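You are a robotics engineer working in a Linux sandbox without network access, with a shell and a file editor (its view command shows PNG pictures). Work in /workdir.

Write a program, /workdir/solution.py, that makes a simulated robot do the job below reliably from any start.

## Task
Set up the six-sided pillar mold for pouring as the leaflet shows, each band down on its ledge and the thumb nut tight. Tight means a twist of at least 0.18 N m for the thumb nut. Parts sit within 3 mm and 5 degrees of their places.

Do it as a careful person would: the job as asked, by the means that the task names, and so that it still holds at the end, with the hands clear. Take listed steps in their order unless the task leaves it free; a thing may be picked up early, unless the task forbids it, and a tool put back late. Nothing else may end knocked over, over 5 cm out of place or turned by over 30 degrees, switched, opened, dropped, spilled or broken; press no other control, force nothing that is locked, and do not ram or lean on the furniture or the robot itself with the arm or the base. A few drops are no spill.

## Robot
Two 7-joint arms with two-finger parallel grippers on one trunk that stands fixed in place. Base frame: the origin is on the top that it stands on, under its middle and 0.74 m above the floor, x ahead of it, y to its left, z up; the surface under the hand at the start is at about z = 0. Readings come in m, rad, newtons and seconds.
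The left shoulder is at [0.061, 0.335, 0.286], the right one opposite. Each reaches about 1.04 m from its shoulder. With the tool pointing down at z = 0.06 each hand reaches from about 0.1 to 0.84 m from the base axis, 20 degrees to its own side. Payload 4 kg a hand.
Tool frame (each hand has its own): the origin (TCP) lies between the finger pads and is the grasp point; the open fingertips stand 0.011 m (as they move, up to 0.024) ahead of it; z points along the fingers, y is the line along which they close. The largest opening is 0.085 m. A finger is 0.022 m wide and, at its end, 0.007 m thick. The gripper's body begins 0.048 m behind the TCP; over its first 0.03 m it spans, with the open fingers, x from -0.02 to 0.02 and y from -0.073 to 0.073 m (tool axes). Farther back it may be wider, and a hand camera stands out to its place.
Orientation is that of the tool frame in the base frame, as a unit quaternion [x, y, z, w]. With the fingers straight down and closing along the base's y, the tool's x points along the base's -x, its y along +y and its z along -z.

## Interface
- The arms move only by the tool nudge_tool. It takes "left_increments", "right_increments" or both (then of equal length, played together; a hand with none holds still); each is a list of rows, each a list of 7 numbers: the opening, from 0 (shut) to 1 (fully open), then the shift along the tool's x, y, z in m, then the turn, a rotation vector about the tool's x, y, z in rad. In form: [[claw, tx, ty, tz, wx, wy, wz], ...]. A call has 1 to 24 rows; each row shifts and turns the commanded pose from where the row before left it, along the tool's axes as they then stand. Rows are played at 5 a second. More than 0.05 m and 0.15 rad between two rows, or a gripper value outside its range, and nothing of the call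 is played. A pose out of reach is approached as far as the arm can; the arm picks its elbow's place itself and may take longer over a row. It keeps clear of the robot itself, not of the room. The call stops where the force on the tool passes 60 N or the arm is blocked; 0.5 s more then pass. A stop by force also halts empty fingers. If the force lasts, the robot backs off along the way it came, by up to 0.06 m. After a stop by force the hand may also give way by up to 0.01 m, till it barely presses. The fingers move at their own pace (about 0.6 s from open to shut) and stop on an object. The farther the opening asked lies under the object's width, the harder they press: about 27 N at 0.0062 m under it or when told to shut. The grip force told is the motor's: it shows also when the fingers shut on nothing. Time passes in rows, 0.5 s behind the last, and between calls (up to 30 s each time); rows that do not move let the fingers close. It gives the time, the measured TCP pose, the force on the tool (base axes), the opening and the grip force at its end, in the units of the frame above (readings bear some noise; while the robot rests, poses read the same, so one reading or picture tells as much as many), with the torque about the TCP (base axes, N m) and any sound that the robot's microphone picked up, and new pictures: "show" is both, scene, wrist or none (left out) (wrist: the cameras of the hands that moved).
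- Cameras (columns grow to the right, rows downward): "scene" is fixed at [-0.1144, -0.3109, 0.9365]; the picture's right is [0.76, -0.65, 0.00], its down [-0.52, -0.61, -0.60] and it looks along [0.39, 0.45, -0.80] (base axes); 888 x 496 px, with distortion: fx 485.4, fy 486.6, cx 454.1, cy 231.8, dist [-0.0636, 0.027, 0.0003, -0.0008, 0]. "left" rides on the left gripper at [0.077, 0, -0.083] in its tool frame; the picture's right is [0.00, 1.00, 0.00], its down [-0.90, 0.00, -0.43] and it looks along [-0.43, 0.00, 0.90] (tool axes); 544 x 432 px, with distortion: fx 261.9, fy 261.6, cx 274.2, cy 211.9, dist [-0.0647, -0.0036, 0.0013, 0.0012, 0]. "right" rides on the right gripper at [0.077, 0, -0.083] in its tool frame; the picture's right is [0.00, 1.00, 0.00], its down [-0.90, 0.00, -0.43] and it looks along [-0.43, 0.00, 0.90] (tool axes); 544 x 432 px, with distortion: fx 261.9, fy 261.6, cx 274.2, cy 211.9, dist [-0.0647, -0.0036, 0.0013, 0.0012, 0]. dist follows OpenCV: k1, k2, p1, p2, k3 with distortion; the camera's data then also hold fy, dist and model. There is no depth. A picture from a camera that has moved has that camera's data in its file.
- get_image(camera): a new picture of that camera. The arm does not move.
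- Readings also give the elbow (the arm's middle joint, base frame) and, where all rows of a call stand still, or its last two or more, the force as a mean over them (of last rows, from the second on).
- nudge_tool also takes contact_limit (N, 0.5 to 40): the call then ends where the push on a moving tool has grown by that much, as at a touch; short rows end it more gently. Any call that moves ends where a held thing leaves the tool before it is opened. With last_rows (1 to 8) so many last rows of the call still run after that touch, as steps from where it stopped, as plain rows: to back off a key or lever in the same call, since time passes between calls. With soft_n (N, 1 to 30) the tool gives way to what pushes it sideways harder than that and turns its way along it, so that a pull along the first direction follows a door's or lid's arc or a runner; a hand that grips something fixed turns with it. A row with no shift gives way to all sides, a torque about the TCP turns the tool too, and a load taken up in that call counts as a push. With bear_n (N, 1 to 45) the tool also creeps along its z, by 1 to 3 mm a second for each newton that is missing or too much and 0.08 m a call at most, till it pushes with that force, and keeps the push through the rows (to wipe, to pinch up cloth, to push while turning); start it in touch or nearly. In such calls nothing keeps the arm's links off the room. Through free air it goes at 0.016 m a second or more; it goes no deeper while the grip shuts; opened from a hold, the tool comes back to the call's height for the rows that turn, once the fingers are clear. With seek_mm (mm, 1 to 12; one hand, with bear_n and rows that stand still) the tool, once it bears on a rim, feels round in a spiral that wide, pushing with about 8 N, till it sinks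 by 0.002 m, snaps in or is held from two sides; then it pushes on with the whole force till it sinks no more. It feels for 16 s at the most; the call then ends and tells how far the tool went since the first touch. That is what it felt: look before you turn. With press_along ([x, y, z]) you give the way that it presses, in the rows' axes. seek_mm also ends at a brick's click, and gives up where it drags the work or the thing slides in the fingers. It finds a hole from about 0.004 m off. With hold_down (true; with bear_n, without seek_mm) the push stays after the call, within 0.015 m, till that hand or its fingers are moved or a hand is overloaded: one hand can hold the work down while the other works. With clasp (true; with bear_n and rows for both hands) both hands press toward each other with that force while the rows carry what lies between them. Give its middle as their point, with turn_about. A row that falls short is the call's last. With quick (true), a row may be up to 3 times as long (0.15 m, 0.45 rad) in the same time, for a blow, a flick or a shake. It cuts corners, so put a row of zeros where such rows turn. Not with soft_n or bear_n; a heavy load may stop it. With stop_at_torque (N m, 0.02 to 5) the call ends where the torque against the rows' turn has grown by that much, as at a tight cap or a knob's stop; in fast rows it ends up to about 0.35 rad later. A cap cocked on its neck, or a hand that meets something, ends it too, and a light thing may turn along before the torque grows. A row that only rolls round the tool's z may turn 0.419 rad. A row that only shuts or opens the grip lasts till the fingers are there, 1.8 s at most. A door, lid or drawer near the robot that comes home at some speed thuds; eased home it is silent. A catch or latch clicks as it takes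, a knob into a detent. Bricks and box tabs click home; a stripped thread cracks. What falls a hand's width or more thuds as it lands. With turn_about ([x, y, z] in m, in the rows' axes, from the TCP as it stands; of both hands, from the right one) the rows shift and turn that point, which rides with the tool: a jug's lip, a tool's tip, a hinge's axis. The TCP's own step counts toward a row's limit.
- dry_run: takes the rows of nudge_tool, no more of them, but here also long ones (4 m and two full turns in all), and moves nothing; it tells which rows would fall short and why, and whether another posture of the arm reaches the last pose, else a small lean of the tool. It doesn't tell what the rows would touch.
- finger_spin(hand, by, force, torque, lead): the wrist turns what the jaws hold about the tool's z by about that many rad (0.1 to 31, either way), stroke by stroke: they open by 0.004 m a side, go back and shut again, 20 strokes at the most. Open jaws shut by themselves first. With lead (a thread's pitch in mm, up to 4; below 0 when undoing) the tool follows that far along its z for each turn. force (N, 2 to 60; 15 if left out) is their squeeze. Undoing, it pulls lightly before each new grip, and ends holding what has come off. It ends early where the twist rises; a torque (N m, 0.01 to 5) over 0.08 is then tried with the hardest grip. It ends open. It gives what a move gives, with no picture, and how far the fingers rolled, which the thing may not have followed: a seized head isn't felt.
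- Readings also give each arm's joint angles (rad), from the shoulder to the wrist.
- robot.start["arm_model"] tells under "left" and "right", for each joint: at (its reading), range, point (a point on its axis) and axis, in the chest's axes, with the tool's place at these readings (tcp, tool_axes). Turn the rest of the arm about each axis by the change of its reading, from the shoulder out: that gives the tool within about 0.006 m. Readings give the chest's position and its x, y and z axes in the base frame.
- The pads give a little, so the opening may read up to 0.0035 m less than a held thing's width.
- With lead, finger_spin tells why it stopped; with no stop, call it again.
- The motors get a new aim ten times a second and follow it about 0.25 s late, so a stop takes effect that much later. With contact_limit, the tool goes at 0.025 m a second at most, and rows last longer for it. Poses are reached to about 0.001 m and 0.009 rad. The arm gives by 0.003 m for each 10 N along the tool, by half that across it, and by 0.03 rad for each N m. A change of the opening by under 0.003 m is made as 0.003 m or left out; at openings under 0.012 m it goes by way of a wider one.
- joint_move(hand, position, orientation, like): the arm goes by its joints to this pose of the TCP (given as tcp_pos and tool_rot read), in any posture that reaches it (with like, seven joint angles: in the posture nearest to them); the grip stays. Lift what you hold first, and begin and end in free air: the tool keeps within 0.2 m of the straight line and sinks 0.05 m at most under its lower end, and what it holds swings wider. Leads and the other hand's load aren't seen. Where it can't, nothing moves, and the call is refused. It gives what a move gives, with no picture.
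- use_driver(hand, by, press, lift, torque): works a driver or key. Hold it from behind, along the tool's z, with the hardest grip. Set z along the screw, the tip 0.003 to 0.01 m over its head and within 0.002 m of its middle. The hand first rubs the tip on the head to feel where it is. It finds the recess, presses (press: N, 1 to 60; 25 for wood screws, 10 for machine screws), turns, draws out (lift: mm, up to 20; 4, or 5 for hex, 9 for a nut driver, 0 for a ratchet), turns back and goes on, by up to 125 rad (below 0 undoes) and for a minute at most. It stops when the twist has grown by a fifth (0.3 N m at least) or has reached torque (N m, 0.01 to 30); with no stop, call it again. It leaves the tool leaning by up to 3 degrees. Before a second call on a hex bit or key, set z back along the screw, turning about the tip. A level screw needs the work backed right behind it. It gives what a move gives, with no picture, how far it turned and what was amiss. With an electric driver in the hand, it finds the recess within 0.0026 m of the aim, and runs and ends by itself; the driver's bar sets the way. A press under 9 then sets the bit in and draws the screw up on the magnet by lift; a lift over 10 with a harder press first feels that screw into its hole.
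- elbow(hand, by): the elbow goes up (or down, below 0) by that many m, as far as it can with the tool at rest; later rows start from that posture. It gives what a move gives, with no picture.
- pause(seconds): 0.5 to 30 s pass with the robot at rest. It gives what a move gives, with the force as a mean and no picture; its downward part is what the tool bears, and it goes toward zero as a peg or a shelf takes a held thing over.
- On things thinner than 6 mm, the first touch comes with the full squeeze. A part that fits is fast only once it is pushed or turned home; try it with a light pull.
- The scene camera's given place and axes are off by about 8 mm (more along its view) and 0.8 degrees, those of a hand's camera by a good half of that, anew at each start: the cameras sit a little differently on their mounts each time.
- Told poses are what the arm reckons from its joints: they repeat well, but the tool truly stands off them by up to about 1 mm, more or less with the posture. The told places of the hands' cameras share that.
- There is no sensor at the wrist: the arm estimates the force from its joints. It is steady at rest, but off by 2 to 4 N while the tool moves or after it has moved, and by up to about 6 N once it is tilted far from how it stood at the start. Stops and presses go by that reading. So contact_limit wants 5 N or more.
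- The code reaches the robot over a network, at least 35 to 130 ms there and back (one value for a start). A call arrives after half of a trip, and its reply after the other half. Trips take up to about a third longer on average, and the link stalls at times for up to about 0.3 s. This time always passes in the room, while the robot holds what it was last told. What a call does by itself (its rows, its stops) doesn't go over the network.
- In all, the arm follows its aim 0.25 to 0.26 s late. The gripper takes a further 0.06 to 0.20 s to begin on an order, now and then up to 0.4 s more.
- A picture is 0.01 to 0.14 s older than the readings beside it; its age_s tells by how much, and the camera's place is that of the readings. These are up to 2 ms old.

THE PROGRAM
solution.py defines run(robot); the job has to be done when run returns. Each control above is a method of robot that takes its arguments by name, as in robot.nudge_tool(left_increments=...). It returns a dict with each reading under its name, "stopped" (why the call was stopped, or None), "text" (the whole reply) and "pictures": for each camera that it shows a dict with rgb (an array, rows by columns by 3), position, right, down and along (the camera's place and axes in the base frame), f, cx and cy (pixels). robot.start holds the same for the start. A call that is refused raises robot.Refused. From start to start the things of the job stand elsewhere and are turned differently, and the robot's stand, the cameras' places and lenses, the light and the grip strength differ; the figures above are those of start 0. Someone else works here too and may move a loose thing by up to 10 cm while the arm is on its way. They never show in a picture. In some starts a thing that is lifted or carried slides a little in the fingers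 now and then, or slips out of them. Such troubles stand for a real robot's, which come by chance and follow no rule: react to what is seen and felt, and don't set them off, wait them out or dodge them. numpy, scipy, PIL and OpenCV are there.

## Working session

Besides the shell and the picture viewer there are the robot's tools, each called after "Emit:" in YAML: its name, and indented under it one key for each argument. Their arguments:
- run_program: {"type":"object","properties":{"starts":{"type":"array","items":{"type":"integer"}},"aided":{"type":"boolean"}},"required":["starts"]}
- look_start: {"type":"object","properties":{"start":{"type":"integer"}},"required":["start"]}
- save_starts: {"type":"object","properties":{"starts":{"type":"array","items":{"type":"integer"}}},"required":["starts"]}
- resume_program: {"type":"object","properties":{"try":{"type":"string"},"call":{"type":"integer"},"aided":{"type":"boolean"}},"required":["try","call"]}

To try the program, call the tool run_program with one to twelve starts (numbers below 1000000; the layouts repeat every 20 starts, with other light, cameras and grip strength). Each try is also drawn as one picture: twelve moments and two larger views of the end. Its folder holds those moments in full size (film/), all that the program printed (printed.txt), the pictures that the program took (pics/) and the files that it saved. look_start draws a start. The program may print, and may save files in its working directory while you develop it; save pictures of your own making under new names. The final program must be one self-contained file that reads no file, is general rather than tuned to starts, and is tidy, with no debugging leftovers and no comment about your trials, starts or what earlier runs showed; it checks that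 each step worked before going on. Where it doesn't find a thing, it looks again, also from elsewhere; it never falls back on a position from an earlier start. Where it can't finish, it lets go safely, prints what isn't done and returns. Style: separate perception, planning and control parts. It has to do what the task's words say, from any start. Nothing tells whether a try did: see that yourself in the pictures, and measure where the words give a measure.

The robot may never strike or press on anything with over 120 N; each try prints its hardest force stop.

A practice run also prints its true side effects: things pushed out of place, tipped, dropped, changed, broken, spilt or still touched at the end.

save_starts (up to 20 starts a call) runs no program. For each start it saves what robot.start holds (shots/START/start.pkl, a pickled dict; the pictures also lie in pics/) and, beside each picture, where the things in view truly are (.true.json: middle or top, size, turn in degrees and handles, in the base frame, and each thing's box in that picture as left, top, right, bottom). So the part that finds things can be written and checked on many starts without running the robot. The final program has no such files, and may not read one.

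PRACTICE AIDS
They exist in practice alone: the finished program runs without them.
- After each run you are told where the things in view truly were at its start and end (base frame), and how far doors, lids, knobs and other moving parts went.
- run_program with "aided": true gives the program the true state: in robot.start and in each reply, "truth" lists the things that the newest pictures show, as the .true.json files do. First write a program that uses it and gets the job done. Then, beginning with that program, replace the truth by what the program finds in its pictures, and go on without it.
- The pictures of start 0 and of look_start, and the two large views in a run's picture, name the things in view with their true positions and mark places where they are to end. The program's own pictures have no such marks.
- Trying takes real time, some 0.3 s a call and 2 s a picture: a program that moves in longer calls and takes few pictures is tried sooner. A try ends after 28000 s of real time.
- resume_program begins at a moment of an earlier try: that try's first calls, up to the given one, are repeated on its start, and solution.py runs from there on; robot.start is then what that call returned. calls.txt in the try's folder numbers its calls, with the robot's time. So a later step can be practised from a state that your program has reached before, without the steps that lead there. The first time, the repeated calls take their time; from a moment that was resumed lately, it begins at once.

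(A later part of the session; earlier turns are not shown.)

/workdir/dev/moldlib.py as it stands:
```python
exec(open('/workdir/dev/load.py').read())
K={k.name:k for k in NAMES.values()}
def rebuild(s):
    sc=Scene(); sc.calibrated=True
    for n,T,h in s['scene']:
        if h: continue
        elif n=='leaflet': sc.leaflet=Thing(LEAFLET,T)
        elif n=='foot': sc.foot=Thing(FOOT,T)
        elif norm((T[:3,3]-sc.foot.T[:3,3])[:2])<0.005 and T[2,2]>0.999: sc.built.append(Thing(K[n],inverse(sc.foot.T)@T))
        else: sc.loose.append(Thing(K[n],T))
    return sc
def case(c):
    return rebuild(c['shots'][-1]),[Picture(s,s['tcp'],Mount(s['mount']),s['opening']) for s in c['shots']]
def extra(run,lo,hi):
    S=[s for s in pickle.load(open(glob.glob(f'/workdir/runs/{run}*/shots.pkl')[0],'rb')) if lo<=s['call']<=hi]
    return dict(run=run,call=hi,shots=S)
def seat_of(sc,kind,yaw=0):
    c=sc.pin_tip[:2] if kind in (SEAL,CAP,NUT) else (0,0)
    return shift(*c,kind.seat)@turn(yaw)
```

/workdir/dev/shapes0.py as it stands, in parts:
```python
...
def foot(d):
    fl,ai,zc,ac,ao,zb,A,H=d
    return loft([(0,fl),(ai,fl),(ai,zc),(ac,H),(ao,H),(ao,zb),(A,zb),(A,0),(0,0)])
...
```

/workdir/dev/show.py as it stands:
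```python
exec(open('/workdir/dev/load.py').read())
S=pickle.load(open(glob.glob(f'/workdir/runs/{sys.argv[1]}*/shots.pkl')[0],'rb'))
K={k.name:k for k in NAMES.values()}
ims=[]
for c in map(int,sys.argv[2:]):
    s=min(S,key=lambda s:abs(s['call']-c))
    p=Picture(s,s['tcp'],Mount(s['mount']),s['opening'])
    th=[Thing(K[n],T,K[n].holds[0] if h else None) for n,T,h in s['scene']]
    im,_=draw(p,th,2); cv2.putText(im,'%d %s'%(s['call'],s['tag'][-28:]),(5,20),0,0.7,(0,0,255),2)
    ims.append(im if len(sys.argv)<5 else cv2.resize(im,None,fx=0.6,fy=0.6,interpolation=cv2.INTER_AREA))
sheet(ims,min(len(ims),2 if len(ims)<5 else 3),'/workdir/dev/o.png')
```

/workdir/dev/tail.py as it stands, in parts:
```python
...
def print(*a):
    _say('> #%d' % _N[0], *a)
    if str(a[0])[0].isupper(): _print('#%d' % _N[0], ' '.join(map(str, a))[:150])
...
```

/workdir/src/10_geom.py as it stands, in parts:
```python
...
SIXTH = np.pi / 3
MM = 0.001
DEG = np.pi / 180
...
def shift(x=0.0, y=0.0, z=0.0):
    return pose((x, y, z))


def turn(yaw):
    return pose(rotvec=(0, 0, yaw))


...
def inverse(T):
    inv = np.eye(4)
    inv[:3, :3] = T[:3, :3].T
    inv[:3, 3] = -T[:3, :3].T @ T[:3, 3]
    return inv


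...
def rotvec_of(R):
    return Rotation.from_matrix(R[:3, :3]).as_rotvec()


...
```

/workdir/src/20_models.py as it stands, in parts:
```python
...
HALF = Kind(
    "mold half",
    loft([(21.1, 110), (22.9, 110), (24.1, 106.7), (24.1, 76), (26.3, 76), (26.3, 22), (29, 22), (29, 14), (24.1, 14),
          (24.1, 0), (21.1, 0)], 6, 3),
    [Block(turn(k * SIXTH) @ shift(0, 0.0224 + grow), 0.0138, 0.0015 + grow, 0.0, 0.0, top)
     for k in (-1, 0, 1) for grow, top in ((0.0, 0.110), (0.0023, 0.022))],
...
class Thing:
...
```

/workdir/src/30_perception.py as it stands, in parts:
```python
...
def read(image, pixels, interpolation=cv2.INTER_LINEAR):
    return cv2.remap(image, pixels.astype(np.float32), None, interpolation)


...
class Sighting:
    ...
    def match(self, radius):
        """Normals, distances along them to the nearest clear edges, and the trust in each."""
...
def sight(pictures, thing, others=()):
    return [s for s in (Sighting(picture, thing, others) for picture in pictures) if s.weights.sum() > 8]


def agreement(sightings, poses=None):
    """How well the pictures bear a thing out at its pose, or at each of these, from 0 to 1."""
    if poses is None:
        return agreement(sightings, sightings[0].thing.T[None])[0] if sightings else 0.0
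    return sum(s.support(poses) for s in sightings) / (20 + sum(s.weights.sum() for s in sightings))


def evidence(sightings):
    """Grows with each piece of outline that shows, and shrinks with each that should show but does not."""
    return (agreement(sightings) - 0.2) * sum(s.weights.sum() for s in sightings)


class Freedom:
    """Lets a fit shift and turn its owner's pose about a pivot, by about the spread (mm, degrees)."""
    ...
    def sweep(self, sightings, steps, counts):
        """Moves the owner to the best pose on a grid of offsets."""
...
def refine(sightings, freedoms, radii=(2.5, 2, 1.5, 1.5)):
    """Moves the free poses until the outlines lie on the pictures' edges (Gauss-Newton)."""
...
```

```bash
cd /workdir; grep -n '' runs/051_start237/log.txt | awk -F'#' '{split($2,a," "); if (a[1]+0>=215 && a[1]+0<=450) print}' | cut -c1-200 | head -150; cat runs/052_start237/printed.txt | head -30
```

```text
72:   #216 feel left [ 0.1 -0.1 -0.4] F [ 2.1 -0.4  3.2]
73:   #217 grip 0.0000 -> 0.0027 F 36.2
74:   #219 load mold half True agr 0.54 open 0.0027 drift [0. 0. 0.] [0. 0. 0.]
75:   #221 load mold half True agr 0.49 open 0.0027 drift [-0.2 -0.3  1.4] [ 0.3 -0.4  0.2]
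76:   #221 track foot True [361.5  13.1] -21.6 agr 0.65
77:   #222 SOUND heard: thud
78:   #222 grip 0.0150 -> 0.0148 F 0.1
79:   #223 grip 0.0000 -> 0.0000 F 32.6
80:> #223 Test drop late mold half 1 [0.349 0.027 0.21 ]
81:   #225 feel left [ 0.5 -1.5 -0.1] F [1.1 0.7 2.4]
82:> #226 Setback: the mold half is not in the hand.
83:   #227 grip 0.0125 -> 0.0128 F 0.1
84:   #232 track foot True [360.9  12.3] -21.4 agr 0.52
85:   #232 found in mold mold half None
86:   #241 found mold half 4  [(array([0.551, 0.225, 0.045]), 90)]
87:   #249 found mold half 3  []
88:   #249 grasp ('right', 'mold half', array([-0.021,  0.008,  0.101]), False, 0.004, array([ 70., -16.,  30.]), array([0.13 , 0.004, 0.031]))
89:   #253 track mold half True [141.3 112.4] 158.5 agr 0.58
90:   #254 grip 0.0270 -> 0.0275 F 0.1
91:   #256 track mold half True [141.9 112.3] 158.3 agr 0.52
92:   #256 track mold half True [141.7 112.4] 158.3 agr 0.56
93:   #261 feel left [ 0.7 -0.8  0.6] F [-1.9  1.7  1.1]
94:   #264 grip 0.0000 -> 0.0032 F 36.2
95:   #266 load mold half True agr 0.58 open 0.0027 drift [0. 0. 0.] [0. 0. 0.]
96:   #271 load mold half True agr 0.40 open 0.0027 drift [ 0.2  0.  -0.5] [-0.6 -0.6 -0.2]
97:   #276 feel left [0.1 0.5 3.4] F [-1.8  0.9  0.5]
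98:   #277 grip 0.0136 -> 0.0139 F 0.0
99:   #278 set down [ 0.283 -0.257  0.055] 0 [-90.  76.  -0.]
100:   #284 found mold half 3  [(array([ 0.283, -0.255,  0.055]), 0)]
101:   #284 grasp ('left', 'mold half', array([0.   , 0.022, 0.101]), True, 0.004, array([-150.,   -0.,    0.]), array([ 0.279, -0.248,  0.118]))
102:   #289 track mold half True [ 290.2 -268.1] 29.9 agr 0.58
103:   #290 grip 0.0270 -> 0.0264 F 0.0
104:   #292 track mold half True [ 290.5 -267.7] 29.9 agr 0.61
105:   #292 track mold half True [ 290.4 -267.9] 29.9 agr 0.61
106:   #297 feel left [ 0.9  0.4 -0.1] F [-0.1  0.1  1.2]
107:   #302 grip 0.0000 -> 0.0027 F 36.3
108:   #304 load mold half True agr 0.63 open 0.0027 drift [0. 0. 0.] [0. 0. 0.]
109:   #305 nudge_tool stopped: stopped in row 4 (left hand): the held thing left the tool; the commanded pose is now the measured one [1.4 0.3 0.7]
110:> #305 Setback: the left hand was stopped: stopped in row 4 (left hand): the held thing left the tool; the commanded pose is now the measured one.
111:> #307 Setback: the mold half is not in the hand.
112:   #308 grip 0.0125 -> 0.0128 F 0.0
113:   #312 track foot True [360.8  11.8] -21.4 agr 0.52
114:   #312 found in mold mold half None
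115:   #322 found mold half 4  [(array([ 0.243, -0.167,  0.013]), 93)]
116:   #329 found mold half 3  [(array([ 0.243, -0.167,  0.013]), 93)]
117:   #329 found mold half 4  []
118:   #329 found narrow band 4  [(array([ 0.086, -0.098,  0.008]), 0)]
119:   #337 found narrow band 3  [(array([ 0.087, -0.098,  0.008]), 0)]
120:   #337 grasp ('right', 'mold half', array([0.   , 0.003, 0.062]), False, 0.004, array([103.,  36.,   0.]), array([ 0.24 , -0.153,  0.033]))
121:   #342 track mold half True [ 256.1 -218.9] 12.6 agr 0.63
122:   #342 track wide band False [214.5  12.6] -132.3 agr 0.00
123:   #343 grip 0.0838 -> 0.0848 F 0.1
124:   #345 track mold half True [ 256.  -219.7] 12.6 agr 0.59
125:   #345 track mold half True [ 256.2 -219.6] 12.7 agr 0.63
126:   #350 feel left [-0.6 -0.3  0.5] F [-0.9 -0.2  0.1]
127:   #355 grip 0.0000 -> 0.0600 F 40.8
128:   #357 load mold half True agr 0.58 open 0.0600 drift [0. 0. 0.] [0. 0. 0.]
129:   #360 load mold half True agr 0.45 open 0.0600 drift [ 0.2  0.2 -0. ] [-0.   0.3  0. ]
130:   #365 feel left [0.8 0.5 3.7] F [-1.8 -2.4  5.3]
131:   #366 grip 0.0818 -> 0.0816 F 0.0
132:   #367 set down [0.417 0.313 0.055] 0 [ 60. -56.   0.]
133:   #374 found mold half 3  [(array([0.417, 0.315, 0.055]), 0)]
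134:   #374 grasp ('left', 'mold half', array([0.   , 0.022, 0.101]), True, 0.004, array([-30.,   0.,  -0.]), array([0.421, 0.321, 0.118]))
135:   #380 track mold half True [411.3 302.1] -30.1 agr 0.53
136:   #381 grip 0.0270 -> 0.0275 F 0.0
137:   #383 track mold half True [410.9 302.1] -30.5 agr 0.51
138:   #383 track mold half True [411.  302.1] -30.3 agr 0.54
139:   #388 feel left [-0.3 -0.5 -0.1] F [0.9 2.7 0.3]
140:   #393 grip 0.0000 -> 0.0027 F 35.8
141:   #395 load mold half True agr 0.55 open 0.0027 drift [0. 0. 0.] [0. 0. 0.]
142:   #398 load mold half True agr 0.51 open 0.0027 drift [-0.4  0.1  5. ] [-0.  -0.3 -0. ]
143:   #398 track foot True [363.3  11.5] -21.7 agr 0.54
144:   #403 feel left [ 0.3  2.4 38.2] F [1.  0.7 0.1]
145:   #404 load mold half True agr 0.50 open 0.0027 drift [-0.4 -0.1  4.9] [ 0.1 -0.4 -0. ]
146:   #404 track foot True [364.   10.4] -21.5 agr 0.52
147:> #408 Setback: the left hand did not get to its place.
148:   #412 load mold half True agr 0.53 open 0.0027 drift [-0.4 -0.3  5. ] [ 0.2 -0.4 -0. ]
149:   #412 track foot True [363.8  11.5] -21.5 agr 0.55
150:   #417 feel left [ 1.3  0.1 30.2] F [-1.7  0.5  1.6]
151:   #418 load mold half True agr 0.50 open 0.0027 drift [-0.3 -1.   5.1] [ 0.6 -0.3  0. ]
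152:   #418 track foot True [364.   10.5] -21.5 agr 0.51
153:> #422 Setback: the left hand did not get to its place.
154:   #426 load mold half True agr 0.51 open 0.0027 drift [-1.1 -0.4  5.2] [ 0.2 -0.7  0.1]
155:   #426 track foot True [363.4  11.8] -21.4 agr 0.56
156:   #429 feel left [-0.3 -0.2 52.7] F [1.9 1.4 0.8]
157:   #430 load mold half True agr 0.51 open 0.0027 drift [-0.7 -0.5  5.1] [ 0.3 -0.6  0.1]
158:   #430 track foot True [364.2  11. ] -21.4 agr 0.59
159:   #434 nudge_tool stopped: stopped in row 2 (left hand): the force on the tool passed its limit at 66 N (the readings are from after the stop); the commanded pose is now the measured one [-0.6  1
160:> #434 Setback: the left hand was stopped: stopped in row 2 (left hand): the force on the tool passed its limit at 66 N (the readings are from after the stop); the commanded pose is now the measur
161:   #438 load mold half True agr 0.57 open 0.0027 drift [ -1.1  -0.1 -15.4] [ 0.1 -0.3  0.1]
162:   #438 track foot True [363.3  12.1] -21.8 agr 0.53
163:   #441 feel left [ 0.1  0.4 52.7] F [-1.   0.4  0. ]
164:   #442 load mold half True agr 0.56 open 0.0027 drift [ -1.1  -0.  -15.7] [ 0.  -0.4  0.2]
165:   #442 track foot True [363.7  11. ] -21.6 agr 0.61
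166:   #446 nudge_tool stopped: stopped in row 2 (left hand): the force on the tool passed its limit at 70 N (the readings are from after the stop); the commanded pose is now the measured one [-2.   1
167:> #446 Setback: the left hand was stopped: stopped in row 2 (left hand): the force on the tool passed its limit at 70 N (the readings are from after the stop); the commanded pose is now the measur
[ 3.058 -0.853  1.62   1.799  0.862  1.384 -2.299] [0.3466 0.0349 0.2046] [0.373  0.3441 0.5669] [0.8 0.7 0.2]
time_s: 969.8 | left_tcp_pos: [0.3474, 0.0346, 0.196] | left_tool_rot: [0.944, 0.329, -0.003, 0.001] | left_force: [-0.5, 1.0, 0.6] | left_torque: [0.14, 0.03, -0.09] | left_opening: 0.0027 | left_finger_force: 35.9 | left_joint angles: [3.06, -0.86, 1.632, 1.819, 0.878, 1.361, -2.307] | left_elbow: [0.3752, 0.3438, 0.565] | left hand out of reach, approached as far as the arm can: row 1 (row 1: joint 1 at its end (1 is at the shoulde
    [ 3.06  -0.86   1.632  1.819  0.878  1.361 -2.307] [ 0.8 -0.3 26.4] [0.3752 0.3438 0.565 ] [-0.5  1.   0.6]
time_s: 970.7 | left_tcp_pos: [0.3472, 0.036, 0.1825] | left_tool_rot: [0.945, 0.328, -0.004, 0.002] | left_force: [1.1, 0.9, -0.4] | left_torque: [0.15, 0.3, 0.05] | left_opening: 0.0027 | left_finger_force: 36.1 | left_joint angles: [3.06, -0.888, 1.637, 1.845, 0.911, 1.342, -2.332] | left_elbow: [0.3818, 0.3442, 0.5559] | left hand out of reach, approached as far as the arm can: row 2 (row 2: joint 1 at its end (1 is at the shoulde
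    [ 3.06  -0.888  1.637  1.845  0.911  1.342 -2.332] [ 0.6  1.1 12.9] [0.3818 0.3442 0.5559] [ 1.1  0.9 -0.4]
time_s: 971.5 | left_tcp_pos: [0.3485, 0.0359, 0.1793] | left_tool_rot: [0.943, 0.331, -0.008, 0.002] | left_force: [-0.2, -0.3, 0.4] | left_torque: [0.1, 0.57, -0.09] | left_opening: 0.0027 | left_finger_force: 36.3 | left_joint angles: [3.06, -0.895, 1.644, 1.845, 0.913, 1.335, -2.335] | left_elbow: [0.384, 0.3441, 0.5542] | left hand out of reach, approached as far as the arm can: row 1 (row 1: joint 1 at its end (1 is at the shoul
    [ 3.06  -0.895  1.644  1.845  0.913  1.335 -2.335] [1.9 1.  9.7] [0.384  0.3441 0.5542] [-0.2 -0.3  0.4]
time_s: 972.4 | left_tcp_pos: [0.3487, 0.0351, 0.1775] | left_tool_rot: [0.943, 0.332, -0.008, 0.002] | left_force: [-1.1, 0.2, 2.1] | left_torque: [0.04, 0.48, -0.18] | left_opening: 0.0027 | left_finger_force: 36.2 | left_joint angles: [3.063, -0.908, 1.637, 1.845, 0.923, 1.342, -2.344] | left_elbow: [0.388, 0.344, 0.5499] | left hand out of reach, approached as far as the arm can: row 1 (row 1: joint 1 at its end (1 is at the shoul
    [ 3.063 -0.908  1.637  1.845  0.923  1.342 -2.344] [2.1 0.2 7.9] [0.388  0.344  0.5499] [-1.1  0.2  2.1]
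```

```bash
cd /workdir; export OMP_NUM_THREADS=1; python dev/show.py 051_start237 230 232 310 312
```

```text
(no output)
```

View /workdir/dev/o.png

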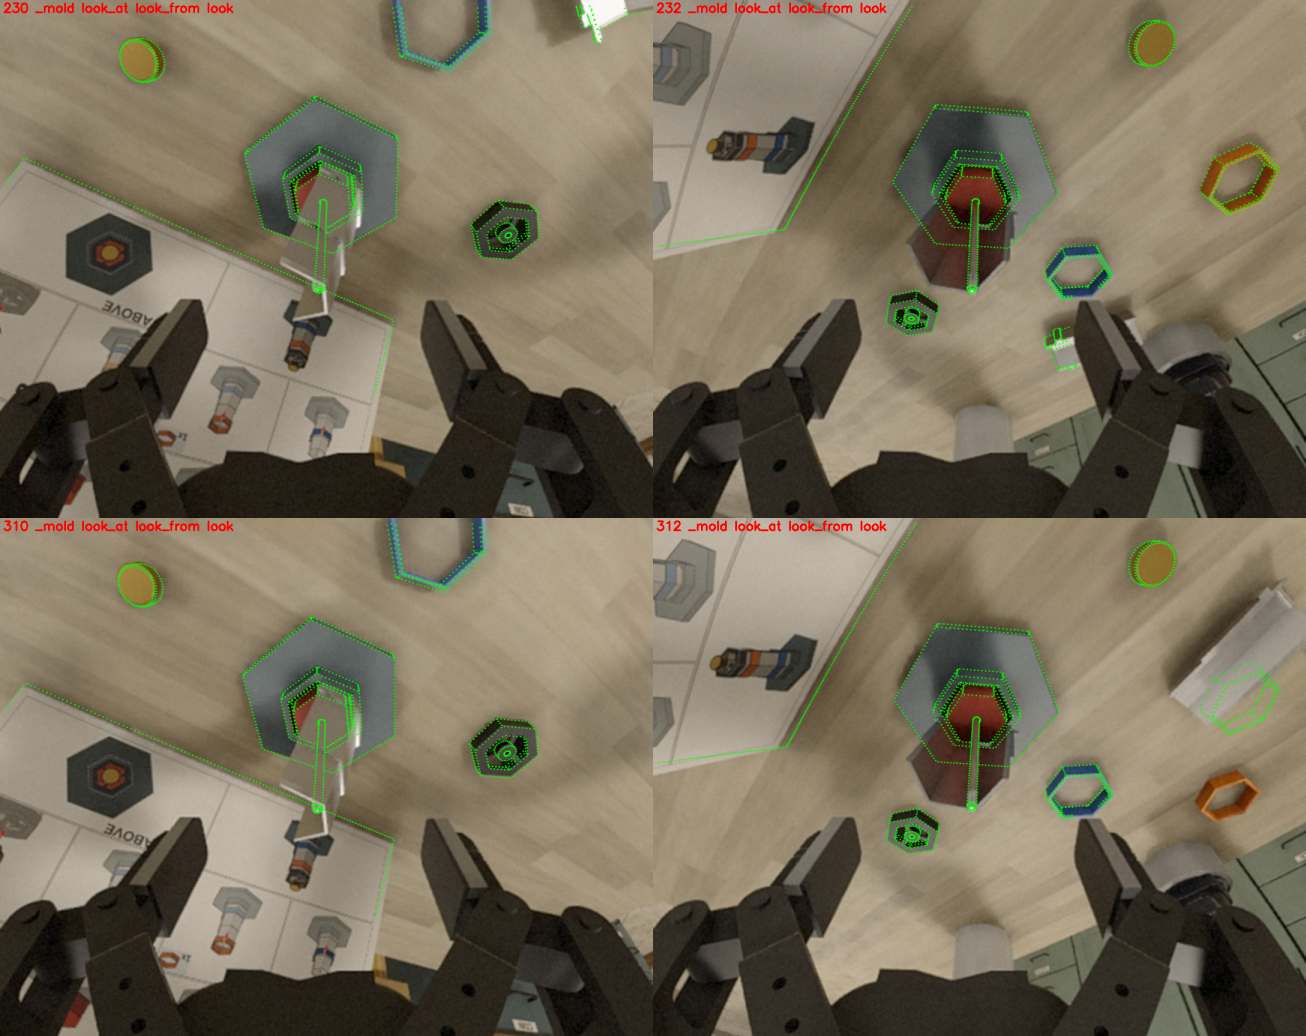

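```bash
cd /workdir; export OMP_NUM_THREADS=1; cat > dev/t45.py <<'E'
exec(open('/workdir/dev/moldlib.py').read())
for run,lo,hi in (('051_start237',229,232),('051_start237',309,312)):
    c=extra(run,lo,hi); sc,P=case(c)
    print([b.kind.name for b in sc.built])
    for k in range(6):
        half=Thing(HALF,sc.foot.T@shift(z=HALF.seat)@turn(k*SIXTH)); T0=half.T
        parts=sc.mold+[half]
        S=sight(P,half,parts+sc.screens); f=Freedom(half,np.full(6,3),half.T)
        f.sweep(S,(0,1.5,2,1.5,1.5,0),(0,2,5,10,3,0))
        S=sight(P,half,parts+sc.screens); refine(S,[f])
        e=inverse(T0)@half.T
        print(k,np.round(e[:3,3]/MM,1),np.round(rotvec_of(e)/DEG,1),round(agreement(S),2),round(evidence(S)), round(sum(evidence(sight(P,p,parts+sc.screens)) for p in parts)))
    print('none',sum(evidence(sight(P,p,sc.mold+sc.screens)) for p in sc.mold))
E
python dev/t45.py; cat src/30_perception.py | sed -n 150,330p
```

```text
['wick pin', 'seal']
0 [  0.3  -3.1 -10.1] [-6.1  4.3 -0.2] 0.21 3 286
1 [-0.4  3.2  7.7] [12.   5.  -0.3] 0.39 96 394
2 [0.3 1.5 5.8] [10.6 -4.9  0.5] 0.23 22 250
3 [-0.  -3.4 -9.7] [ 1.2 -4.5 -0.2] 0.17 -16 178
4 [ 0.2 -3.   7.8] [-15.   -1.6   0.1] 0.17 -18 152
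5 [ 0.  -3.6  8.2] [-9.4  4.4 -0.3] 0.18 -11 209
none 270.63230619997626
['wick pin', 'seal']
0 [-0.2 -3.5 -7.7] [-6.4  4.8  0.2] 0.22 9 295
1 [-0.5  3.   7.6] [11.9  5.1 -0.2] 0.37 88 388
2 [-0.2  1.5  6.2] [10.4 -4.6  0.2] 0.23 22 254
3 [-0.2 -3.  -8.2] [ 0.  -4.3 -0.1] 0.15 -23 177
4 [ 0.7 -3.2  8. ] [-15.   -1.9  -0.3] 0.16 -22 151
5 [-0.3 -3.6  8.1] [-9.3  4.7 -0.2] 0.17 -15 209
none 273.50060319619587
        """The share of the changes of hue round a thing that its silhouette does not account for."""
        middle = apply(self.to_camera(), thing.middle)
        window = np.zeros(self.known.shape, np.uint8)
        radius = int(0.6 * thing.kind.solid.size * self.focal[0] / max(middle[2], 0.05))
        cv2.circle(window, tuple(self.project(middle).astype(int)), radius, 1, -1)
        window = window > self.mask(self.hiders(others))
        inside = self.mask([self.triangles(thing)])[window] > 0
        if min(inside.sum(), (~inside).sum()) < 30:
            return 1.0
        light = np.log(self.rgb[window] + 4.0)
        hue = light[:, ::2] - light[:, 1:2]
        return sum(part.mean() * hue[part].var(axis=0).sum() for part in (inside, ~inside)) / hue.var(axis=0).sum()


class Sighting:
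    """The edges of one thing that one picture should show."""

    def __init__(self, picture, thing, others=()):
        self.picture, self.thing = picture, thing
        solid, C = thing.kind.solid, self.frame()
        spacing = SAMPLE_PX * max(norm(apply(C, solid.middle)), 0.08) / picture.focal[0]
        points, index = solid.sample(spacing)
        framed = picture.frames(picture.project(apply(C, points)))
        points, index = points[framed], index[framed]
        shows = showing(solid.moved(C), apply(C, points), index, picture.hiders(others, thing))
        lines = solid.edges[index[shows], 1] - solid.edges[index[shows], 0]
        self.points, self.steps = points[shows], lines / np.ceil(norm(lines) / spacing)[:, None]
        self.weights = np.minimum(norm(self.pixels(C)[1]) / SAMPLE_PX, 1)

    def frame(self):
        return self.picture.to_camera(self.thing.held) @ self.thing.T

    def pixels(self, frames):
        """Where the points fall in the picture, and which way their edges run."""
        at = self.picture.project(apply(frames, self.points))
        return at, self.picture.project(apply(frames, self.points + self.steps)) - at

    def support(self, poses):
        """For each pose of the thing, how much of its outline falls on edges of the picture."""
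        at, tangent = self.pixels(self.picture.to_camera(self.thing.held) @ poses)
        return dot(read(self.picture.edges, at), doubled(tangent)) @ self.weights

    def match(self, radius):
        """Normals, distances along them to the nearest clear edges, and the trust in each."""
        at, tangent = self.pixels(self.frame())
        along = unit(tangent)
        normal = along[:, ::-1] * (-1, 1)
        reach = np.arange(-radius - 1, radius + 1.01, 0.5)
        rays = at[:, None] + reach[:, None] * normal[:, None]
        profile = np.mean([read(self.picture.rgb, rays + aside * along[:, None], cv2.INTER_CUBIC)
                           for aside in (-1.5, -0.5, 0.5, 1.5)], axis=0) @ self.picture.mixing
        slope = norm(profile[:, 2:] - profile[:, :-2])
        before, here, after = slope[:, :-2], slope[:, 1:-1], slope[:, 2:]
        merit = (here > before) * (here >= after) * np.sqrt(here) * np.exp(-1.4 * (reach[2:-2] / radius) ** 2)
        best = np.arange(len(at)), merit.argmax(axis=1)
        before, here, after = before[best], here[best], after[best]
        miss = reach[2:-2][best[1]] + 0.25 * (before - after) / np.minimum(before - 2 * here + after, -1e-6)
        trust = (merit[best] > 0) * here ** 2 / (here ** 2 + 100) * self.weights
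        return normal, np.where(trust > 0, miss, 0), trust


def sight(pictures, thing, others=()):
    return [s for s in (Sighting(picture, thing, others) for picture in pictures) if s.weights.sum() > 8]


def agreement(sightings, poses=None):
    """How well the pictures bear a thing out at its pose, or at each of these, from 0 to 1."""
    if poses is None:
        return agreement(sightings, sightings[0].thing.T[None])[0] if sightings else 0.0
    return sum(s.support(poses) for s in sightings) / (20 + sum(s.weights.sum() for s in sightings))


def evidence(sightings):
    """Grows with each piece of outline that shows, and shrinks with each that should show but does not."""
    return (agreement(sightings) - 0.2) * sum(s.weights.sum() for s in sightings)


class Freedom:
    """Lets a fit shift and turn its owner's pose about a pivot, by about the spread (mm, degrees)."""

    def __init__(self, owner, spread, pivot=None, prior=None):
        self.owner = owner
        self.spread = np.maximum(spread, 1e-3) * np.repeat([MM, DEG], 3)
        self.prior = owner.T if prior is None else prior
        self.pivot = shift(*self.prior[:3, 3]) if pivot is None else pivot

    def offset(self):
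        D = inverse(self.pivot) @ self.owner.T @ inverse(self.prior) @ self.pivot
        return np.concatenate([D[:3, 3], rotvec_of(D)])

    def posed(self, offsets):
        D = np.tile(np.eye(4), (len(offsets), 1, 1))
        D[:, :3, :3], D[:, :3, 3] = Rotation.from_rotvec(offsets[:, 3:]).as_matrix(), offsets[:, :3]
        return self.pivot @ D @ (inverse(self.pivot) @ self.prior)

    def sweep(self, sightings, steps, counts):
        """Moves the owner to the best pose on a grid of offsets."""
        if sightings:
            axes = [step * np.arange(-count, count + 1) for step, count in zip(steps, counts)]
            grid = np.array(list(itertools.product(*axes))) * np.repeat([MM, DEG], 3)
            poses = self.posed(self.offset() + grid)
            scores = np.concatenate([agreement(sightings, poses[i:i + 1000]) for i in range(0, len(poses), 1000)])
            self.owner.T = poses[np.argmax(scores)]

    def climb(self, sightings, draws):
        """Moves the owner to the best of many poses, scattered by the spread, that are not sunk into the table."""
        if sightings:
            poses = self.posed(self.offset() + np.pad(draws, ((1, 0), (0, 0))) * self.spread)
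            poses[:, 2, 3] -= np.minimum(apply(poses, self.owner.kind.solid.corners)[..., 2].min(axis=1), 0)
            self.owner.T = poses[np.argmax(agreement(sightings, poses))]


def wobble(picture):
    """The freedom of a picture's pose, which the arm knows only so well."""
    return Freedom(picture, (0.5, 0.5, 0.4, 0.08, 0.08, 0.08), picture.told, picture.told)


def refine(sightings, freedoms, radii=(2.5, 2, 1.5, 1.5)):
    """Moves the free poses until the outlines lie on the pictures' edges (Gauss-Newton)."""
    slots = {id(freedom.owner): i for i, freedom in enumerate(freedoms)}
    stiffness = 1 / np.concatenate([freedom.spread for freedom in freedoms]) ** 2
    for radius in radii:
        offsets = np.concatenate([freedom.offset() for freedom in freedoms])
        H, pull = np.diag(stiffness), -stiffness * offsets
        for s in sightings:
            picture, held = s.picture, s.thing.held
            normal, miss, trust = s.match(radius)
            trust = trust / (1 + (miss / (0.35 * radius)) ** 2) ** 2 / 0.6 ** 2
            X = apply(s.frame(), s.points)
            slope = np.stack([dot(picture.project(X + 1e-5 * axis) - picture.project(X), normal) / 1e-5
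                              for axis in np.eye(3)], 1)
            links = [(s.thing, held, 1), (picture.mount, True, -1)] + [(picture, False, -1)] * (not held)
            J, columns = [], []
            for owner, on_tool, sign in links:
                if id(owner) in slots:
                    i = slots[id(owner)]
                    F = picture.to_camera(on_tool) @ freedoms[i].pivot @ shift(*offsets[6 * i:6 * i + 3])
                    local = sign * slope @ F[:3, :3]
                    J += [local, np.cross(apply(inverse(F), X), local)]
                    columns += range(6 * i, 6 * i + 6)
            J = np.concatenate(J, 1)
            H[np.ix_(columns, columns)] += J.T @ (J * trust[:, None])
            pull[columns] += J.T @ (trust * miss)
        offsets += np.linalg.solve(H, pull)
        for freedom, offset in zip(freedoms, offsets.reshape(-1, 1, 6)):
            freedom.owner.T = freedom.posed(offset)[0]


class TopView:
    """Several pictures laid over each other on level planes: their edges and their paleness.

    A level edge of a thing falls on one line in all pictures only on the plane of its height.
    """

    def __init__(self, pictures, area, cell, hiders=()):
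        self.pictures, self.cell = pictures, cell
        self.grid = np.stack(np.meshgrid(*[np.arange(low, high, cell) for low, high in zip(*area)]), -1)
        self.layers, self.images = {}, []
        level = np.pad(self.grid, ((0, 0), (0, 0), (0, 1)), constant_values=0.02)
        self.free = np.all([block.distance(level) > 0 for thing in hiders for block in thing.blocks], axis=0)
        for picture in pictures:
            clear = cv2.erode(1 - picture.mask(picture.hiders(hiders)), np.ones((7, 7), np.uint8), borderValue=0)
            clear &= 1 - picture.known
            pixel = (picture.T @ picture.mount.T)[2, 3] / picture.focal[0]
            image = cv2.GaussianBlur(cv2.merge([picture.rgb, picture.paleness()]), (0, 0), 0.3 * cell / pixel)
            self.images.append((image, 255 * clear))

    def layer(self, level, channel):
        """Channels 0 and 1 hold the edges; channel 2 runs from -1 for table to 1 for pale things."""
        if level not in self.layers:
            points = np.pad(self.grid, ((0, 0), (0, 0), (0, 1)), constant_values=2 * self.cell * level)
            total, count = 0.0, 0.5
            for picture, images in zip(self.pictures, self.images):
                pixels = picture.project(apply(picture.to_camera(), points).astype(np.float32))
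                image, clear = (read(image, pixels).astype(np.float32) for image in images)
                seen = (clear[..., None] > 252).astype(np.float32)
                total += seen * cv2.merge([edge_field(image[..., :3] @ picture.mixing), image[..., 3] / 127.5 - 1])
                count += seen
            self.layers[level] = [np.round(127 * each).astype(np.int8) for each in cv2.split(total / count)]
        return self.layers[level][channel].astype(np.float32)
```

```bash
cd /workdir; sed -n '283,312p;372,400p' runs/051_start237/calls.txt | cut -c1-170; python - <<'E'
import pickle,glob,numpy as np
np.set_printoptions(precision=3,suppress=True)
s=pickle.load(open(glob.glob('shots/*/start.pkl')[0],'rb'))
for k,v in s['arm_model']['left'].items(): print(k,np.array(v))
E
cat runs/051_start237/pics/*.json | head -c 900; ls runs/051_start237/pics | head
```

```text
283 649.1 s nudge_tool
284 649.8 s nudge_tool
285 679.8 s nudge_tool
286 680.9 s nudge_tool
287 686.3 s nudge_tool
288 687.1 s nudge_tool
289 687.9 s nudge_tool
290 689.8 s nudge_tool
291 690.9 s nudge_tool
292 691.7 s nudge_tool
293 693.3 s nudge_tool
294 694.0 s nudge_tool
295 694.8 s nudge_tool
296 695.5 s nudge_tool
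297 697.6 s nudge_tool
298 698.4 s nudge_tool
299 699.1 s nudge_tool
300 699.9 s nudge_tool
301 700.6 s nudge_tool
302 702.0 s nudge_tool
303 703.7 s nudge_tool
304 705.2 s nudge_tool
305 706.8 s nudge_tool
306 707.5 s nudge_tool
307 708.3 s nudge_tool
308 709.5 s nudge_tool
309 712.4 s nudge_tool
310 713.2 s nudge_tool
311 717.3 s nudge_tool
312 718.1 s nudge_tool
372 900.0 s nudge_tool
373 902.6 s nudge_tool
374 903.3 s nudge_tool
375 930.1 s nudge_tool
376 932.5 s nudge_tool
377 933.2 s nudge_tool
378 935.9 s nudge_tool
379 937.9 s elbow
380 939.4 s nudge_tool
381 941.2 s nudge_tool
382 942.4 s nudge_tool
383 943.2 s nudge_tool
384 944.6 s nudge_tool
385 945.4 s nudge_tool
386 946.1 s nudge_tool
387 946.9 s nudge_tool
388 948.8 s nudge_tool
389 949.6 s nudge_tool
390 950.4 s nudge_tool
391 951.1 s nudge_tool
392 951.9 s nudge_tool
393 953.0 s nudge_tool
394 954.0 s nudge_tool
395 954.7 s nudge_tool
396 959.6 s nudge_tool
397 960.5 s elbow
398 961.2 s nudge_tool
399 962.4 s nudge_tool
400 963.2 s nudge_tool
at [ 0.296  0.39  -0.383  1.363  0.145  1.415  2.467]
range [[-3.054  3.054]
 [-2.199  2.199]
 [-3.054  3.054]
 [ 0.035  2.531]
 [-3.054  3.054]
 [-2.042  2.042]
 [-3.054  3.054]]
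point [[ 0.06   0.33  -0.128]
 [ 0.062  0.335  0.   ]
 [ 0.14   0.318  0.195]
 [ 0.212  0.29   0.39 ]
 [ 0.369  0.156  0.359]
 [ 0.451  0.09   0.343]
 [ 0.451  0.09   0.175]]
axis [[ 0.     0.    -1.   ]
 [ 0.291  0.957  0.   ]
 [ 0.363 -0.111  0.925]
 [ 0.601  0.786 -0.142]
 [ 0.771 -0.618 -0.154]
 [ 0.625  0.78   0.001]
 [ 0.001 -0.    -1.   ]]
slides [False False False False False False False]
tcp [0.451 0.09  0.033]
tool_axes [[-1.     0.001 -0.001]
 [ 0.001  1.    -0.   ]
 [ 0.001 -0.    -1.   ]]
{"position": [0.3996, 0.2607, 0.3463], "right": [-0.0023, 1.0, -0.0017], "down": [0.9036, 0.0028, 0.4284], "along": [0.4284, -0.0006, -0.9036], "f": 261.9, "cx": 274.2, "cy": 211.9, "fy": 261.6, "dist": [-0.0647, -0.0036, 0.0013, 0.0012, 0], "model": "radial", "age_s": 0.02}{"position": [0.3385, -0.1947, 0.4273], "right": [0.0007, 1.0, 0.0013], "down": [0.9027, -0.0011, 0.4301], "along": [0.4301, 0.0008, -0.9027], "f": 261.9, "cx": 274.2, "cy": 211.9, "fy": 261.6, "dist": [-0.0647, -0.0036, 0.0013, 0.0012, 0], "model": "radial", "age_s": 0.021}{"position": [-0.1953, -0.3884, 0.7534], "right": [0.7187, -0.6953, 0.0], "down": [-0.4938, -0.5103, -0.7041], "along": [0.4896, 0.506, -0.7101], "f": 612.9, "cx": 454.1, "cy": 231.8, "fy": 614.4, "dist": [-0.0636, 0.027, 0.0003, -0.0008, 0], "model": "radial", "age_s": 0.041}{"position": [0.3595, 0.4561, 0.4334], "right": [1.0, -0.0047, -0.0002], 000_left.json
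000_left.png
000_right.json
000_right.png
000_scene.json
000_scene.png
010_left.json
010_left.png
013_left.json
013_left.png
```

```bash
cd /workdir; cut -c1-170 runs/051_start241/printed.txt; grep -n '' runs/051_start241/log.txt | awk -F'#' '{split($2,a," "); if (a[1]+0>=195 && a[1]+0<=520) print}' | grep -v 'track foot\|track mold\|grip 0' | cut -c1-170 | head -120
```

```text
#107 Test drop late seal 1 [0.242 0.047 0.168]
#110 Setback: the seal is not in the hand.
#170 Test drop late mold half 1 [0.234 0.065 0.212]
#176 Setback: the mold half is not in the hand.
#186 Setback: the mold half does not show on the mold.
#194 Setback: the mold half does not show on the mold.
#202 Setback: the mold half does not show on the mold.
#336 Setback: the mold half does not go in.
#437 Setback: a half has come out of the mold.
#648 Setback: the narrow band does not show between the fingers.
#748 Test drop late thumb nut 2 [0.242 0.049 0.159]
#752 Setback: the left hand did not get to its place.
#793 Twist on the nut: 0.08 N m.
#809 Twist on the nut: 0.40 N m.
#816 The mold is set up.
72:   #198 found in mold mold half (array([0.234, 0.065, 0.077]), 4)
74:> #202 Setback: the mold half does not show on the mold.
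76:   #206 found in mold mold half (array([0.233, 0.064, 0.077]), 4)
77:   #206 grasp ('right', 'mold half', array([0.   , 0.022, 0.101]), True, 0.004, array([72., -0., -0.]), array([0.24 , 0.211, 0.118]))
82:   #218 feel left [-0.2 -0.5 -0.7] F [ 0.2 -1.1  0.4]
84:   #225 load mold half True agr 0.67 open 0.0027 drift [0. 0. 0.] [0. 0. 0.]
85:   #227 load mold half True agr 0.58 open 0.0027 drift [ 0.2  0.2 -0.5] [-0.1 -0.1  0.1]
87:   #231 feel left [-0.1  1.2 59.1] F [ 0.3 -1.6 -0.5]
88:   #232 load mold half True agr 0.54 open 0.0027 drift [ 1.5  0.1 -0.5] [-0.   0.7  0.1]
90:   #237 feel left [-1.1  0.9  8.1] F [-1.3 -1.2  1.6]
91:   #239 feel left [0.6 0.4 0.2] F [-1.  -1.3 -1.3]
92:   #240 load mold half True agr 0.51 open 0.0027 drift [ 2.4 -0.1 -1. ] [ 0.2  1.  -0.4]
94:   #245 feel left [-0.3 -0.6  8.9] F [-4.2 -1.5  0.9]
95:   #247 feel left [-0.4  0.3  0.4] F [-2.6 -2.2 -0.1]
96:   #248 load mold half True agr 0.53 open 0.0031 drift [ 2.9 -0.4 -1.2] [ 0.3  1.3 -0.6]
98:   #253 feel left [-0.5  0.4  9.2] F [-0.5 -3.4  1.5]
99:   #255 feel left [ 0.3 -0.4 -0.2] F [-0.4 -2.9  0.4]
100:   #256 load mold half True agr 0.53 open 0.0027 drift [ 6.2 -0.2 -1.2] [ 0.2  3.3 -0.3]
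102:   #261 feel left [ 0.6 -0.3  8.9] F [-2.5 -3.3  1.5]
103:   #263 feel left [ 0.5 -0.6  0.5] F [-2.5 -2.5  1.1]
104:   #264 load mold half True agr 0.60 open 0.0031 drift [ 7.6 -0.8 -1.7] [ 0.5  4.1 -0.3]
106:   #269 feel left [-0.1 -0.5  9.3] F [ 0.8 -2.4 -1.1]
107:   #271 feel left [ 0.6 -0.1  0.6] F [ 1.5 -2.5 -1.6]
108:   #272 load mold half True agr 0.51 open 0.0027 drift [ 7.  -0.4 -1.4] [0.2 3.8 0.2]
110:   #278 feel left [-0.2 -0.8  7.4] F [-0.1 -1.1  0.6]
111:   #280 feel left [ 0.4 -0.4  0.6] F [ 0.  -1.2 -1.6]
112:   #281 load mold half True agr 0.58 open 0.0027 drift [11.5 -0.3 -1.6] [ 0.3  6.8 -0.1]
114:   #287 feel left [-1.1 -0.2  8. ] F [-0.3 -2.   1. ]
115:   #289 feel left [-0.1  0.1  0.1] F [-0.9  0.4 -1.3]
116:   #290 load mold half True agr 0.58 open 0.0027 drift [12.7 -0.4 -2.5] [ 0.3  7.3 -0.3]
118:   #295 feel left [-0.4  0.3  8.6] F [-1.5 -1.   1. ]
119:   #297 feel left [-0.6  0.4  0. ] F [-1.2 -0.1 -1.2]
120:   #298 load mold half True agr 0.58 open 0.0027 drift [13.2 -0.7 -2.7] [ 0.5  7.5 -0.3]
122:   #303 feel left [-0.4 -0.7  8.9] F [-0.8 -1.7  1.8]
123:   #305 feel left [0.3 0.2 0.4] F [-0.9 -1.9  0. ]
124:   #306 load mold half True agr 0.60 open 0.0027 drift [17.  -0.5 -3.5] [ 0.3  9.9 -0.2]
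126:   #311 feel left [-0.9 -0.5  8.6] F [-2.7 -2.2  1.5]
127:   #313 feel left [ 0.2 -0.1  0.3] F [-2.6 -2.5 -0.6]
128:   #314 load mold half True agr 0.58 open 0.0031 drift [17.2 -1.  -3.6] [ 0.6  9.9 -0.5]
130:   #319 feel left [-1.  -0.3  9.6] F [-0.2 -2.5 -0.5]
131:   #321 feel left [0.4 0.3 1.2] F [ 1.6 -0.6 -1.9]
132:   #322 load mold half True agr 0.58 open 0.0027 drift [18.9 -1.  -4.1] [ 0.6 10.8 -0.2]
134:   #327 feel left [-1.8  0.1  8.8] F [-1.3 -1.6 -0.5]
135:   #329 feel left [-1.  -0.2  0.7] F [-1.1 -1.4 -1.5]
136:   #330 load mold half True agr 0.59 open 0.0027 drift [19.3 -1.1 -4. ] [ 0.6 11.1 -0.3]
138:   #335 feel left [-1.5 -0.   9.3] F [ 0.3 -1.1  1.6]
139:> #336 Setback: the mold half does not go in.
140:   #339 load mold half True agr 0.64 open 0.0031 drift [19.6 -0.6 -4. ] [ 0.4 11.4 -0.3]
141:   #345 feel left [ 0.7 -0.   5.4] F [ 2. -1.  0.]
143:   #347 set down [ 0.253 -0.137  0.055] 0 [29. 12. -0.]
144:   #354 found mold half 3  [(array([ 0.253, -0.138,  0.055]), 0)]
145:   #354 grasp ('left', 'mold half', array([0.   , 0.022, 0.101]), True, 0.004, array([-151.,    0.,   -0.]), array([ 0.249, -0.131,  0.118]))
150:   #367 feel left [-0.6  0.8 -0.5] F [-0.7  0.7 -0.4]
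152:   #374 load mold half True agr 0.53 open 0.0027 drift [0. 0. 0.] [0. 0. 0.]
153:   #377 load mold half True agr 0.55 open 0.0027 drift [ 0.2  0.2 -0.4] [-0.1 -0.   0.2]
155:   #382 feel left [-0.5  0.4  0. ] F [-0.3  1.9 -0.8]
156:   #383 load mold half True agr 0.55 open 0.0027 drift [ 0.1  0.1 -0.6] [-0.1 -0.1  0.1]
158:   #388 feel left [0.  0.2 0.5] F [-0.1  2.2 -1.1]
159:   #389 feel left [-0.1 -0.  -0.5] F [-0.6  0.5 -2.5]
160:   #390 feel left [ 0.2 -0.9  3. ] F [-0.6  1.9  7. ]
163:> #396 mold half: [0.1 0.6 0.4] mm [ 0.3 -0.1  0.1]
164:   #396 grasp ('right', 'mold half', array([0.   , 0.022, 0.101]), True, 0.004, array([28.,  0., -4.]), array([0.227, 0.075, 0.139]))
166:   #399 grasp ('right', 'mold half', array([0.   , 0.003, 0.095]), False, 0.004, array([121.,   0.,  -1.]), array([0.241, 0.051, 0.13 ]))
171:   #409 feel left [0.3 0.1 0.1] F [ 0.  -2.9  0. ]
173:   #416 load mold half True agr 0.60 open 0.0558 drift [0. 0. 0.] [0. 0. 0.]
174:   #419 load mold half True agr 0.66 open 0.0558 drift [-0.2 -0.1  0.2] [ 0.1 -0.1 -0.1]
175:   #425 feel left [-0.1 -0.5  4.2] F [ 0.7 -1.9 -2. ]
177:   #427 set down [ 0.273 -0.157  0.055] 0 [-32.   0.  -1.]
178:   #433 found mold half 3  [(array([ 0.26 , -0.135,  0.055]), 0)]
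180:> #437 Setback: a half has come out of the mold.
182:   #441 found in mold mold half None
183:   #449 found mold half 4  [(array([ 0.263, -0.166,  0.055]), 0)]
184:   #456 found mold half 3  [(array([ 0.261, -0.164,  0.055]), 0)]
185:   #456 grasp ('left', 'mold half', array([0.   , 0.022, 0.101]), True, 0.004, array([ 0., -0.,  0.]), array([ 0.26 , -0.127,  0.118]))
190:   #467 feel left [ 0.3  0.6 -0.6] F [-1.6  0.8 -0.8]
192:   #472 load mold half True agr 0.38 open 0.0027 drift [0. 0. 0.] [0. 0. 0.]
193:   #475 load mold half False agr 0.08 open 0.0027 drift [0. 0. 0.] [0. 0. 0.]
194:   #480 feel left [-0.1  0.1 -0.2] F [-0.1  0.5  0.2]
196:   #482 set down [0.334 0.21  0.055] 0 [-90. -17.   0.]
197:   #488 found mold half 3  [(array([0.352, 0.264, 0.013]), 93)]
198:   #488 grasp ('left', 'mold half', array([0.   , 0.022, 0.101]), True, 0.004, array([ 1.,  0., -0.]), array([ 0.261, -0.172,  0.118]))
200:   #490 grasp ('left', 'mold half', array([0.   , 0.022, 0.101]), True, 0.004, array([-120.,    0.,   -0.]), array([ 0.281, -0.161,  0.118]))
205:   #500 feel left [-0.8 -0.   0.2] F [-0.5  0.7 -0.1]
207:   #507 load mold half True agr 0.59 open 0.0027 drift [0. 0. 0.] [0. 0. 0.]
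208:   #510 load mold half True agr 0.57 open 0.0027 drift [ 0.  -0.2 -0. ] [ 0.2 -0.  -0. ]
210:   #515 feel left [ 0.9  0.7 -0.6] F [ 0.7  0.7 -1. ]
211:   #516 load mold half True agr 0.58 open 0.0027 drift [ 0.1 -0.2 -0.1] [ 0.1  0.  -0.1]
```

```bash
cd /workdir; cp -r src dev/old/src_051; python - <<'E'
import glob,re,numpy as np,collections
D=collections.defaultdict(list)
for f in sorted(glob.glob('runs/0[345]*/log.txt')):
    for ln in open(f):
        m=re.match(r'> #(\d+) ([a-z ]+): \[(.*)\] mm \[(.*)\]',ln)
        if m:
            r=np.array(m[4].split(),float); p=np.array(m[3].split(),float)
            D[m[2]].append((round(np.hypot(*r[:2]),1),p[2],f[5:17],m[1]))
for k,v in D.items():
    v.sort(reverse=True); print(k,len(v),np.percentile([x[0] for x in v],[50,90,97]),v[:7])
E
sed -n 1,80p src/10_geom.py | head -5; grep -n "def size" -A4 src/10_geom.py; cat dev/t42.py
```

```text
wick pin 27 [0.1  0.34 0.5 ] [(np.float64(0.5), np.float64(11.8), '049_start318', '122'), (np.float64(0.5), np.float64(1.1), '048_start321', '91'), (np.float64(0.4), np.float64(11.4), '049_start318', '198'), (np.float64(0.3), np.float64(-1.6), '049_start318', '357'), (np.float64(0.2), np.float64(0.9), '051_start241', '84'), (np.float64(0.2), np.float64(0.8), '048_start319', '86'), (np.float64(0.2), np.float64(0.5), '048_start322', '85')]
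seal 26 [0.6  1.6  1.75] [(np.float64(1.9), np.float64(0.7), '048_start324', '162'), (np.float64(1.7), np.float64(118.1), '051_start238', '113'), (np.float64(1.6), np.float64(117.0), '051_start238', '117'), (np.float64(1.6), np.float64(1.0), '050_start232', '183'), (np.float64(1.5), np.float64(1.9), '051_start234', '149'), (np.float64(1.4), np.float64(0.5), '050_start228', '247'), (np.float64(1.3), np.float64(1.9), '048_start320', '142')]
mold half 45 [0.1 0.3 0.3] [(np.float64(0.7), np.float64(1.8), '050_start232', '398'), (np.float64(0.3), np.float64(1.8), '050_start232', '492'), (np.float64(0.3), np.float64(1.1), '048_start321', '216'), (np.float64(0.3), np.float64(1.0), '050_start232', '219'), (np.float64(0.3), np.float64(0.6), '051_start236', '385'), (np.float64(0.3), np.float64(0.4), '051_start241', '396'), (np.float64(0.3), np.float64(0.0), '051_start241', '609')]
wide band 24 [0.5   0.9   1.744] [(np.float64(3.4), np.float64(6.0), '050_start229', '471'), (np.float64(1.0), np.float64(0.8), '051_start235', '371'), (np.float64(0.9), np.float64(1.3), '048_start323', '288'), (np.float64(0.9), np.float64(0.9), '050_start226', '397'), (np.float64(0.7), np.float64(44.8), '051_start240', '421'), (np.float64(0.7), np.float64(0.3), '050_start229', '487'), (np.float64(0.7), np.float64(-0.5), '048_start320', '256')]
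narrow band 22 [0.4   0.9   1.137] [(np.float64(1.2), np.float64(0.6), '048_start324', '303'), (np.float64(1.1), np.float64(1.2), '051_start235', '414'), (np.float64(0.9), np.float64(0.9), '048_start323', '320'), (np.float64(0.9), np.float64(0.5), '051_start240', '557'), (np.float64(0.8), np.float64(0.7), '048_start322', '288'), (np.float64(0.8), np.float64(0.4), '048_start319', '318'), (np.float64(0.7), np.float64(0.4), '050_start233', '682')]
centering cap 22 [0.3   0.59  0.774] [(np.float64(0.9), np.float64(1.4), '050_start226', '505'), (np.float64(0.7), np.float64(0.8), '051_start234', '337'), (np.float64(0.6), np.float64(1.5), '048_start317', '339'), (np.float64(0.5), np.float64(1.4), '048_start323', '354'), (np.float64(0.5), np.float64(1.4), '048_start320', '329'), (np.float64(0.5), np.float64(1.2), '048_start324', '332'), (np.float64(0.4), np.float64(1.6), '048_start321', '319')]
thumb nut 25 [0.3   0.76  1.384] [(np.float64(1.6), np.float64(4.8), '051_start240', '628'), (np.float64(1.3), np.float64(0.2), '048_start319', '433'), (np.float64(0.8), np.float64(0.6), '050_start228', '812'), (np.float64(0.7), np.float64(1.3), '050_start226', '661'), (np.float64(0.6), np.float64(5.3), '051_start240', '624'), (np.float64(0.5), np.float64(0.5), '051_start234', '430'), (np.float64(0.4), np.float64(0.9), '051_start241', '815')]
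# ======================================================================================
# Geometry
# ======================================================================================

UP = np.array([0.0, 0.0, 1.0])
126:    def size(self):
127-        return norm(np.ptp(self.triangles, axis=(0, 1)))
128-
129-    @cached_property
130-    def corners(self):
# regression of check_halves / find_on_mold / find_fallen_in on recorded mold views
exec(open('/workdir/dev/moldlib.py').read())
C=pickle.load(open('/workdir/dev/mold.pkl','rb')); R=Counter()
for c in C[int(sys.argv[1])::int(sys.argv[2])]:
    sc,P=case(c); n=c['n']; built=list(sc.built); loose=list(sc.loose)
    def note(what,ok):
        R[what,bool(ok)]+=1
        if not ok: print('BAD',c['run'],c['call'],n,what)
        sc.built=list(built)
    if n>=3: note('halves stay',sc.check_halves(P))
    if n>=4:
        sc.built=built[:-1]; note('halves stay with unknown part',sc.check_halves(P))
    kind=ORDER[n-1]; sc.built=built[:-1]
    seat=seat_of(sc,kind,SIXTH*round(yaw_of(built[-1].T)/SIXTH))
    note('inspect '+kind.name,sc.find_on_mold(P,kind,seat))
    sc.built=built[:-1]; t=sc.find_fallen_in(P,kind)
    ok=t and norm(t.middle-apply(sc.foot.T@built[-1].T,kind.solid.middle))<0.003 and lean_of(t.T)<4*DEG
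    note('fallen in '+kind.name,ok)
    if n<8: note('absent '+ORDER[n].name,not sc.find_fallen_in(P,ORDER[n]))
    if n in(2,3):
        for k in ([0,1,2,3,4,5] if n==2 else [round(yaw_of(built[-1].T)/SIXTH)+3])[::2]:
            sc.built=built+[Thing(HALF,shift(z=HALF.seat)@turn(k*SIXTH))]; r=sc.check_halves(P); note('gone half',not r and len(sc.built)==n)
for k,v in sorted(R.items()): print(k,v)
```

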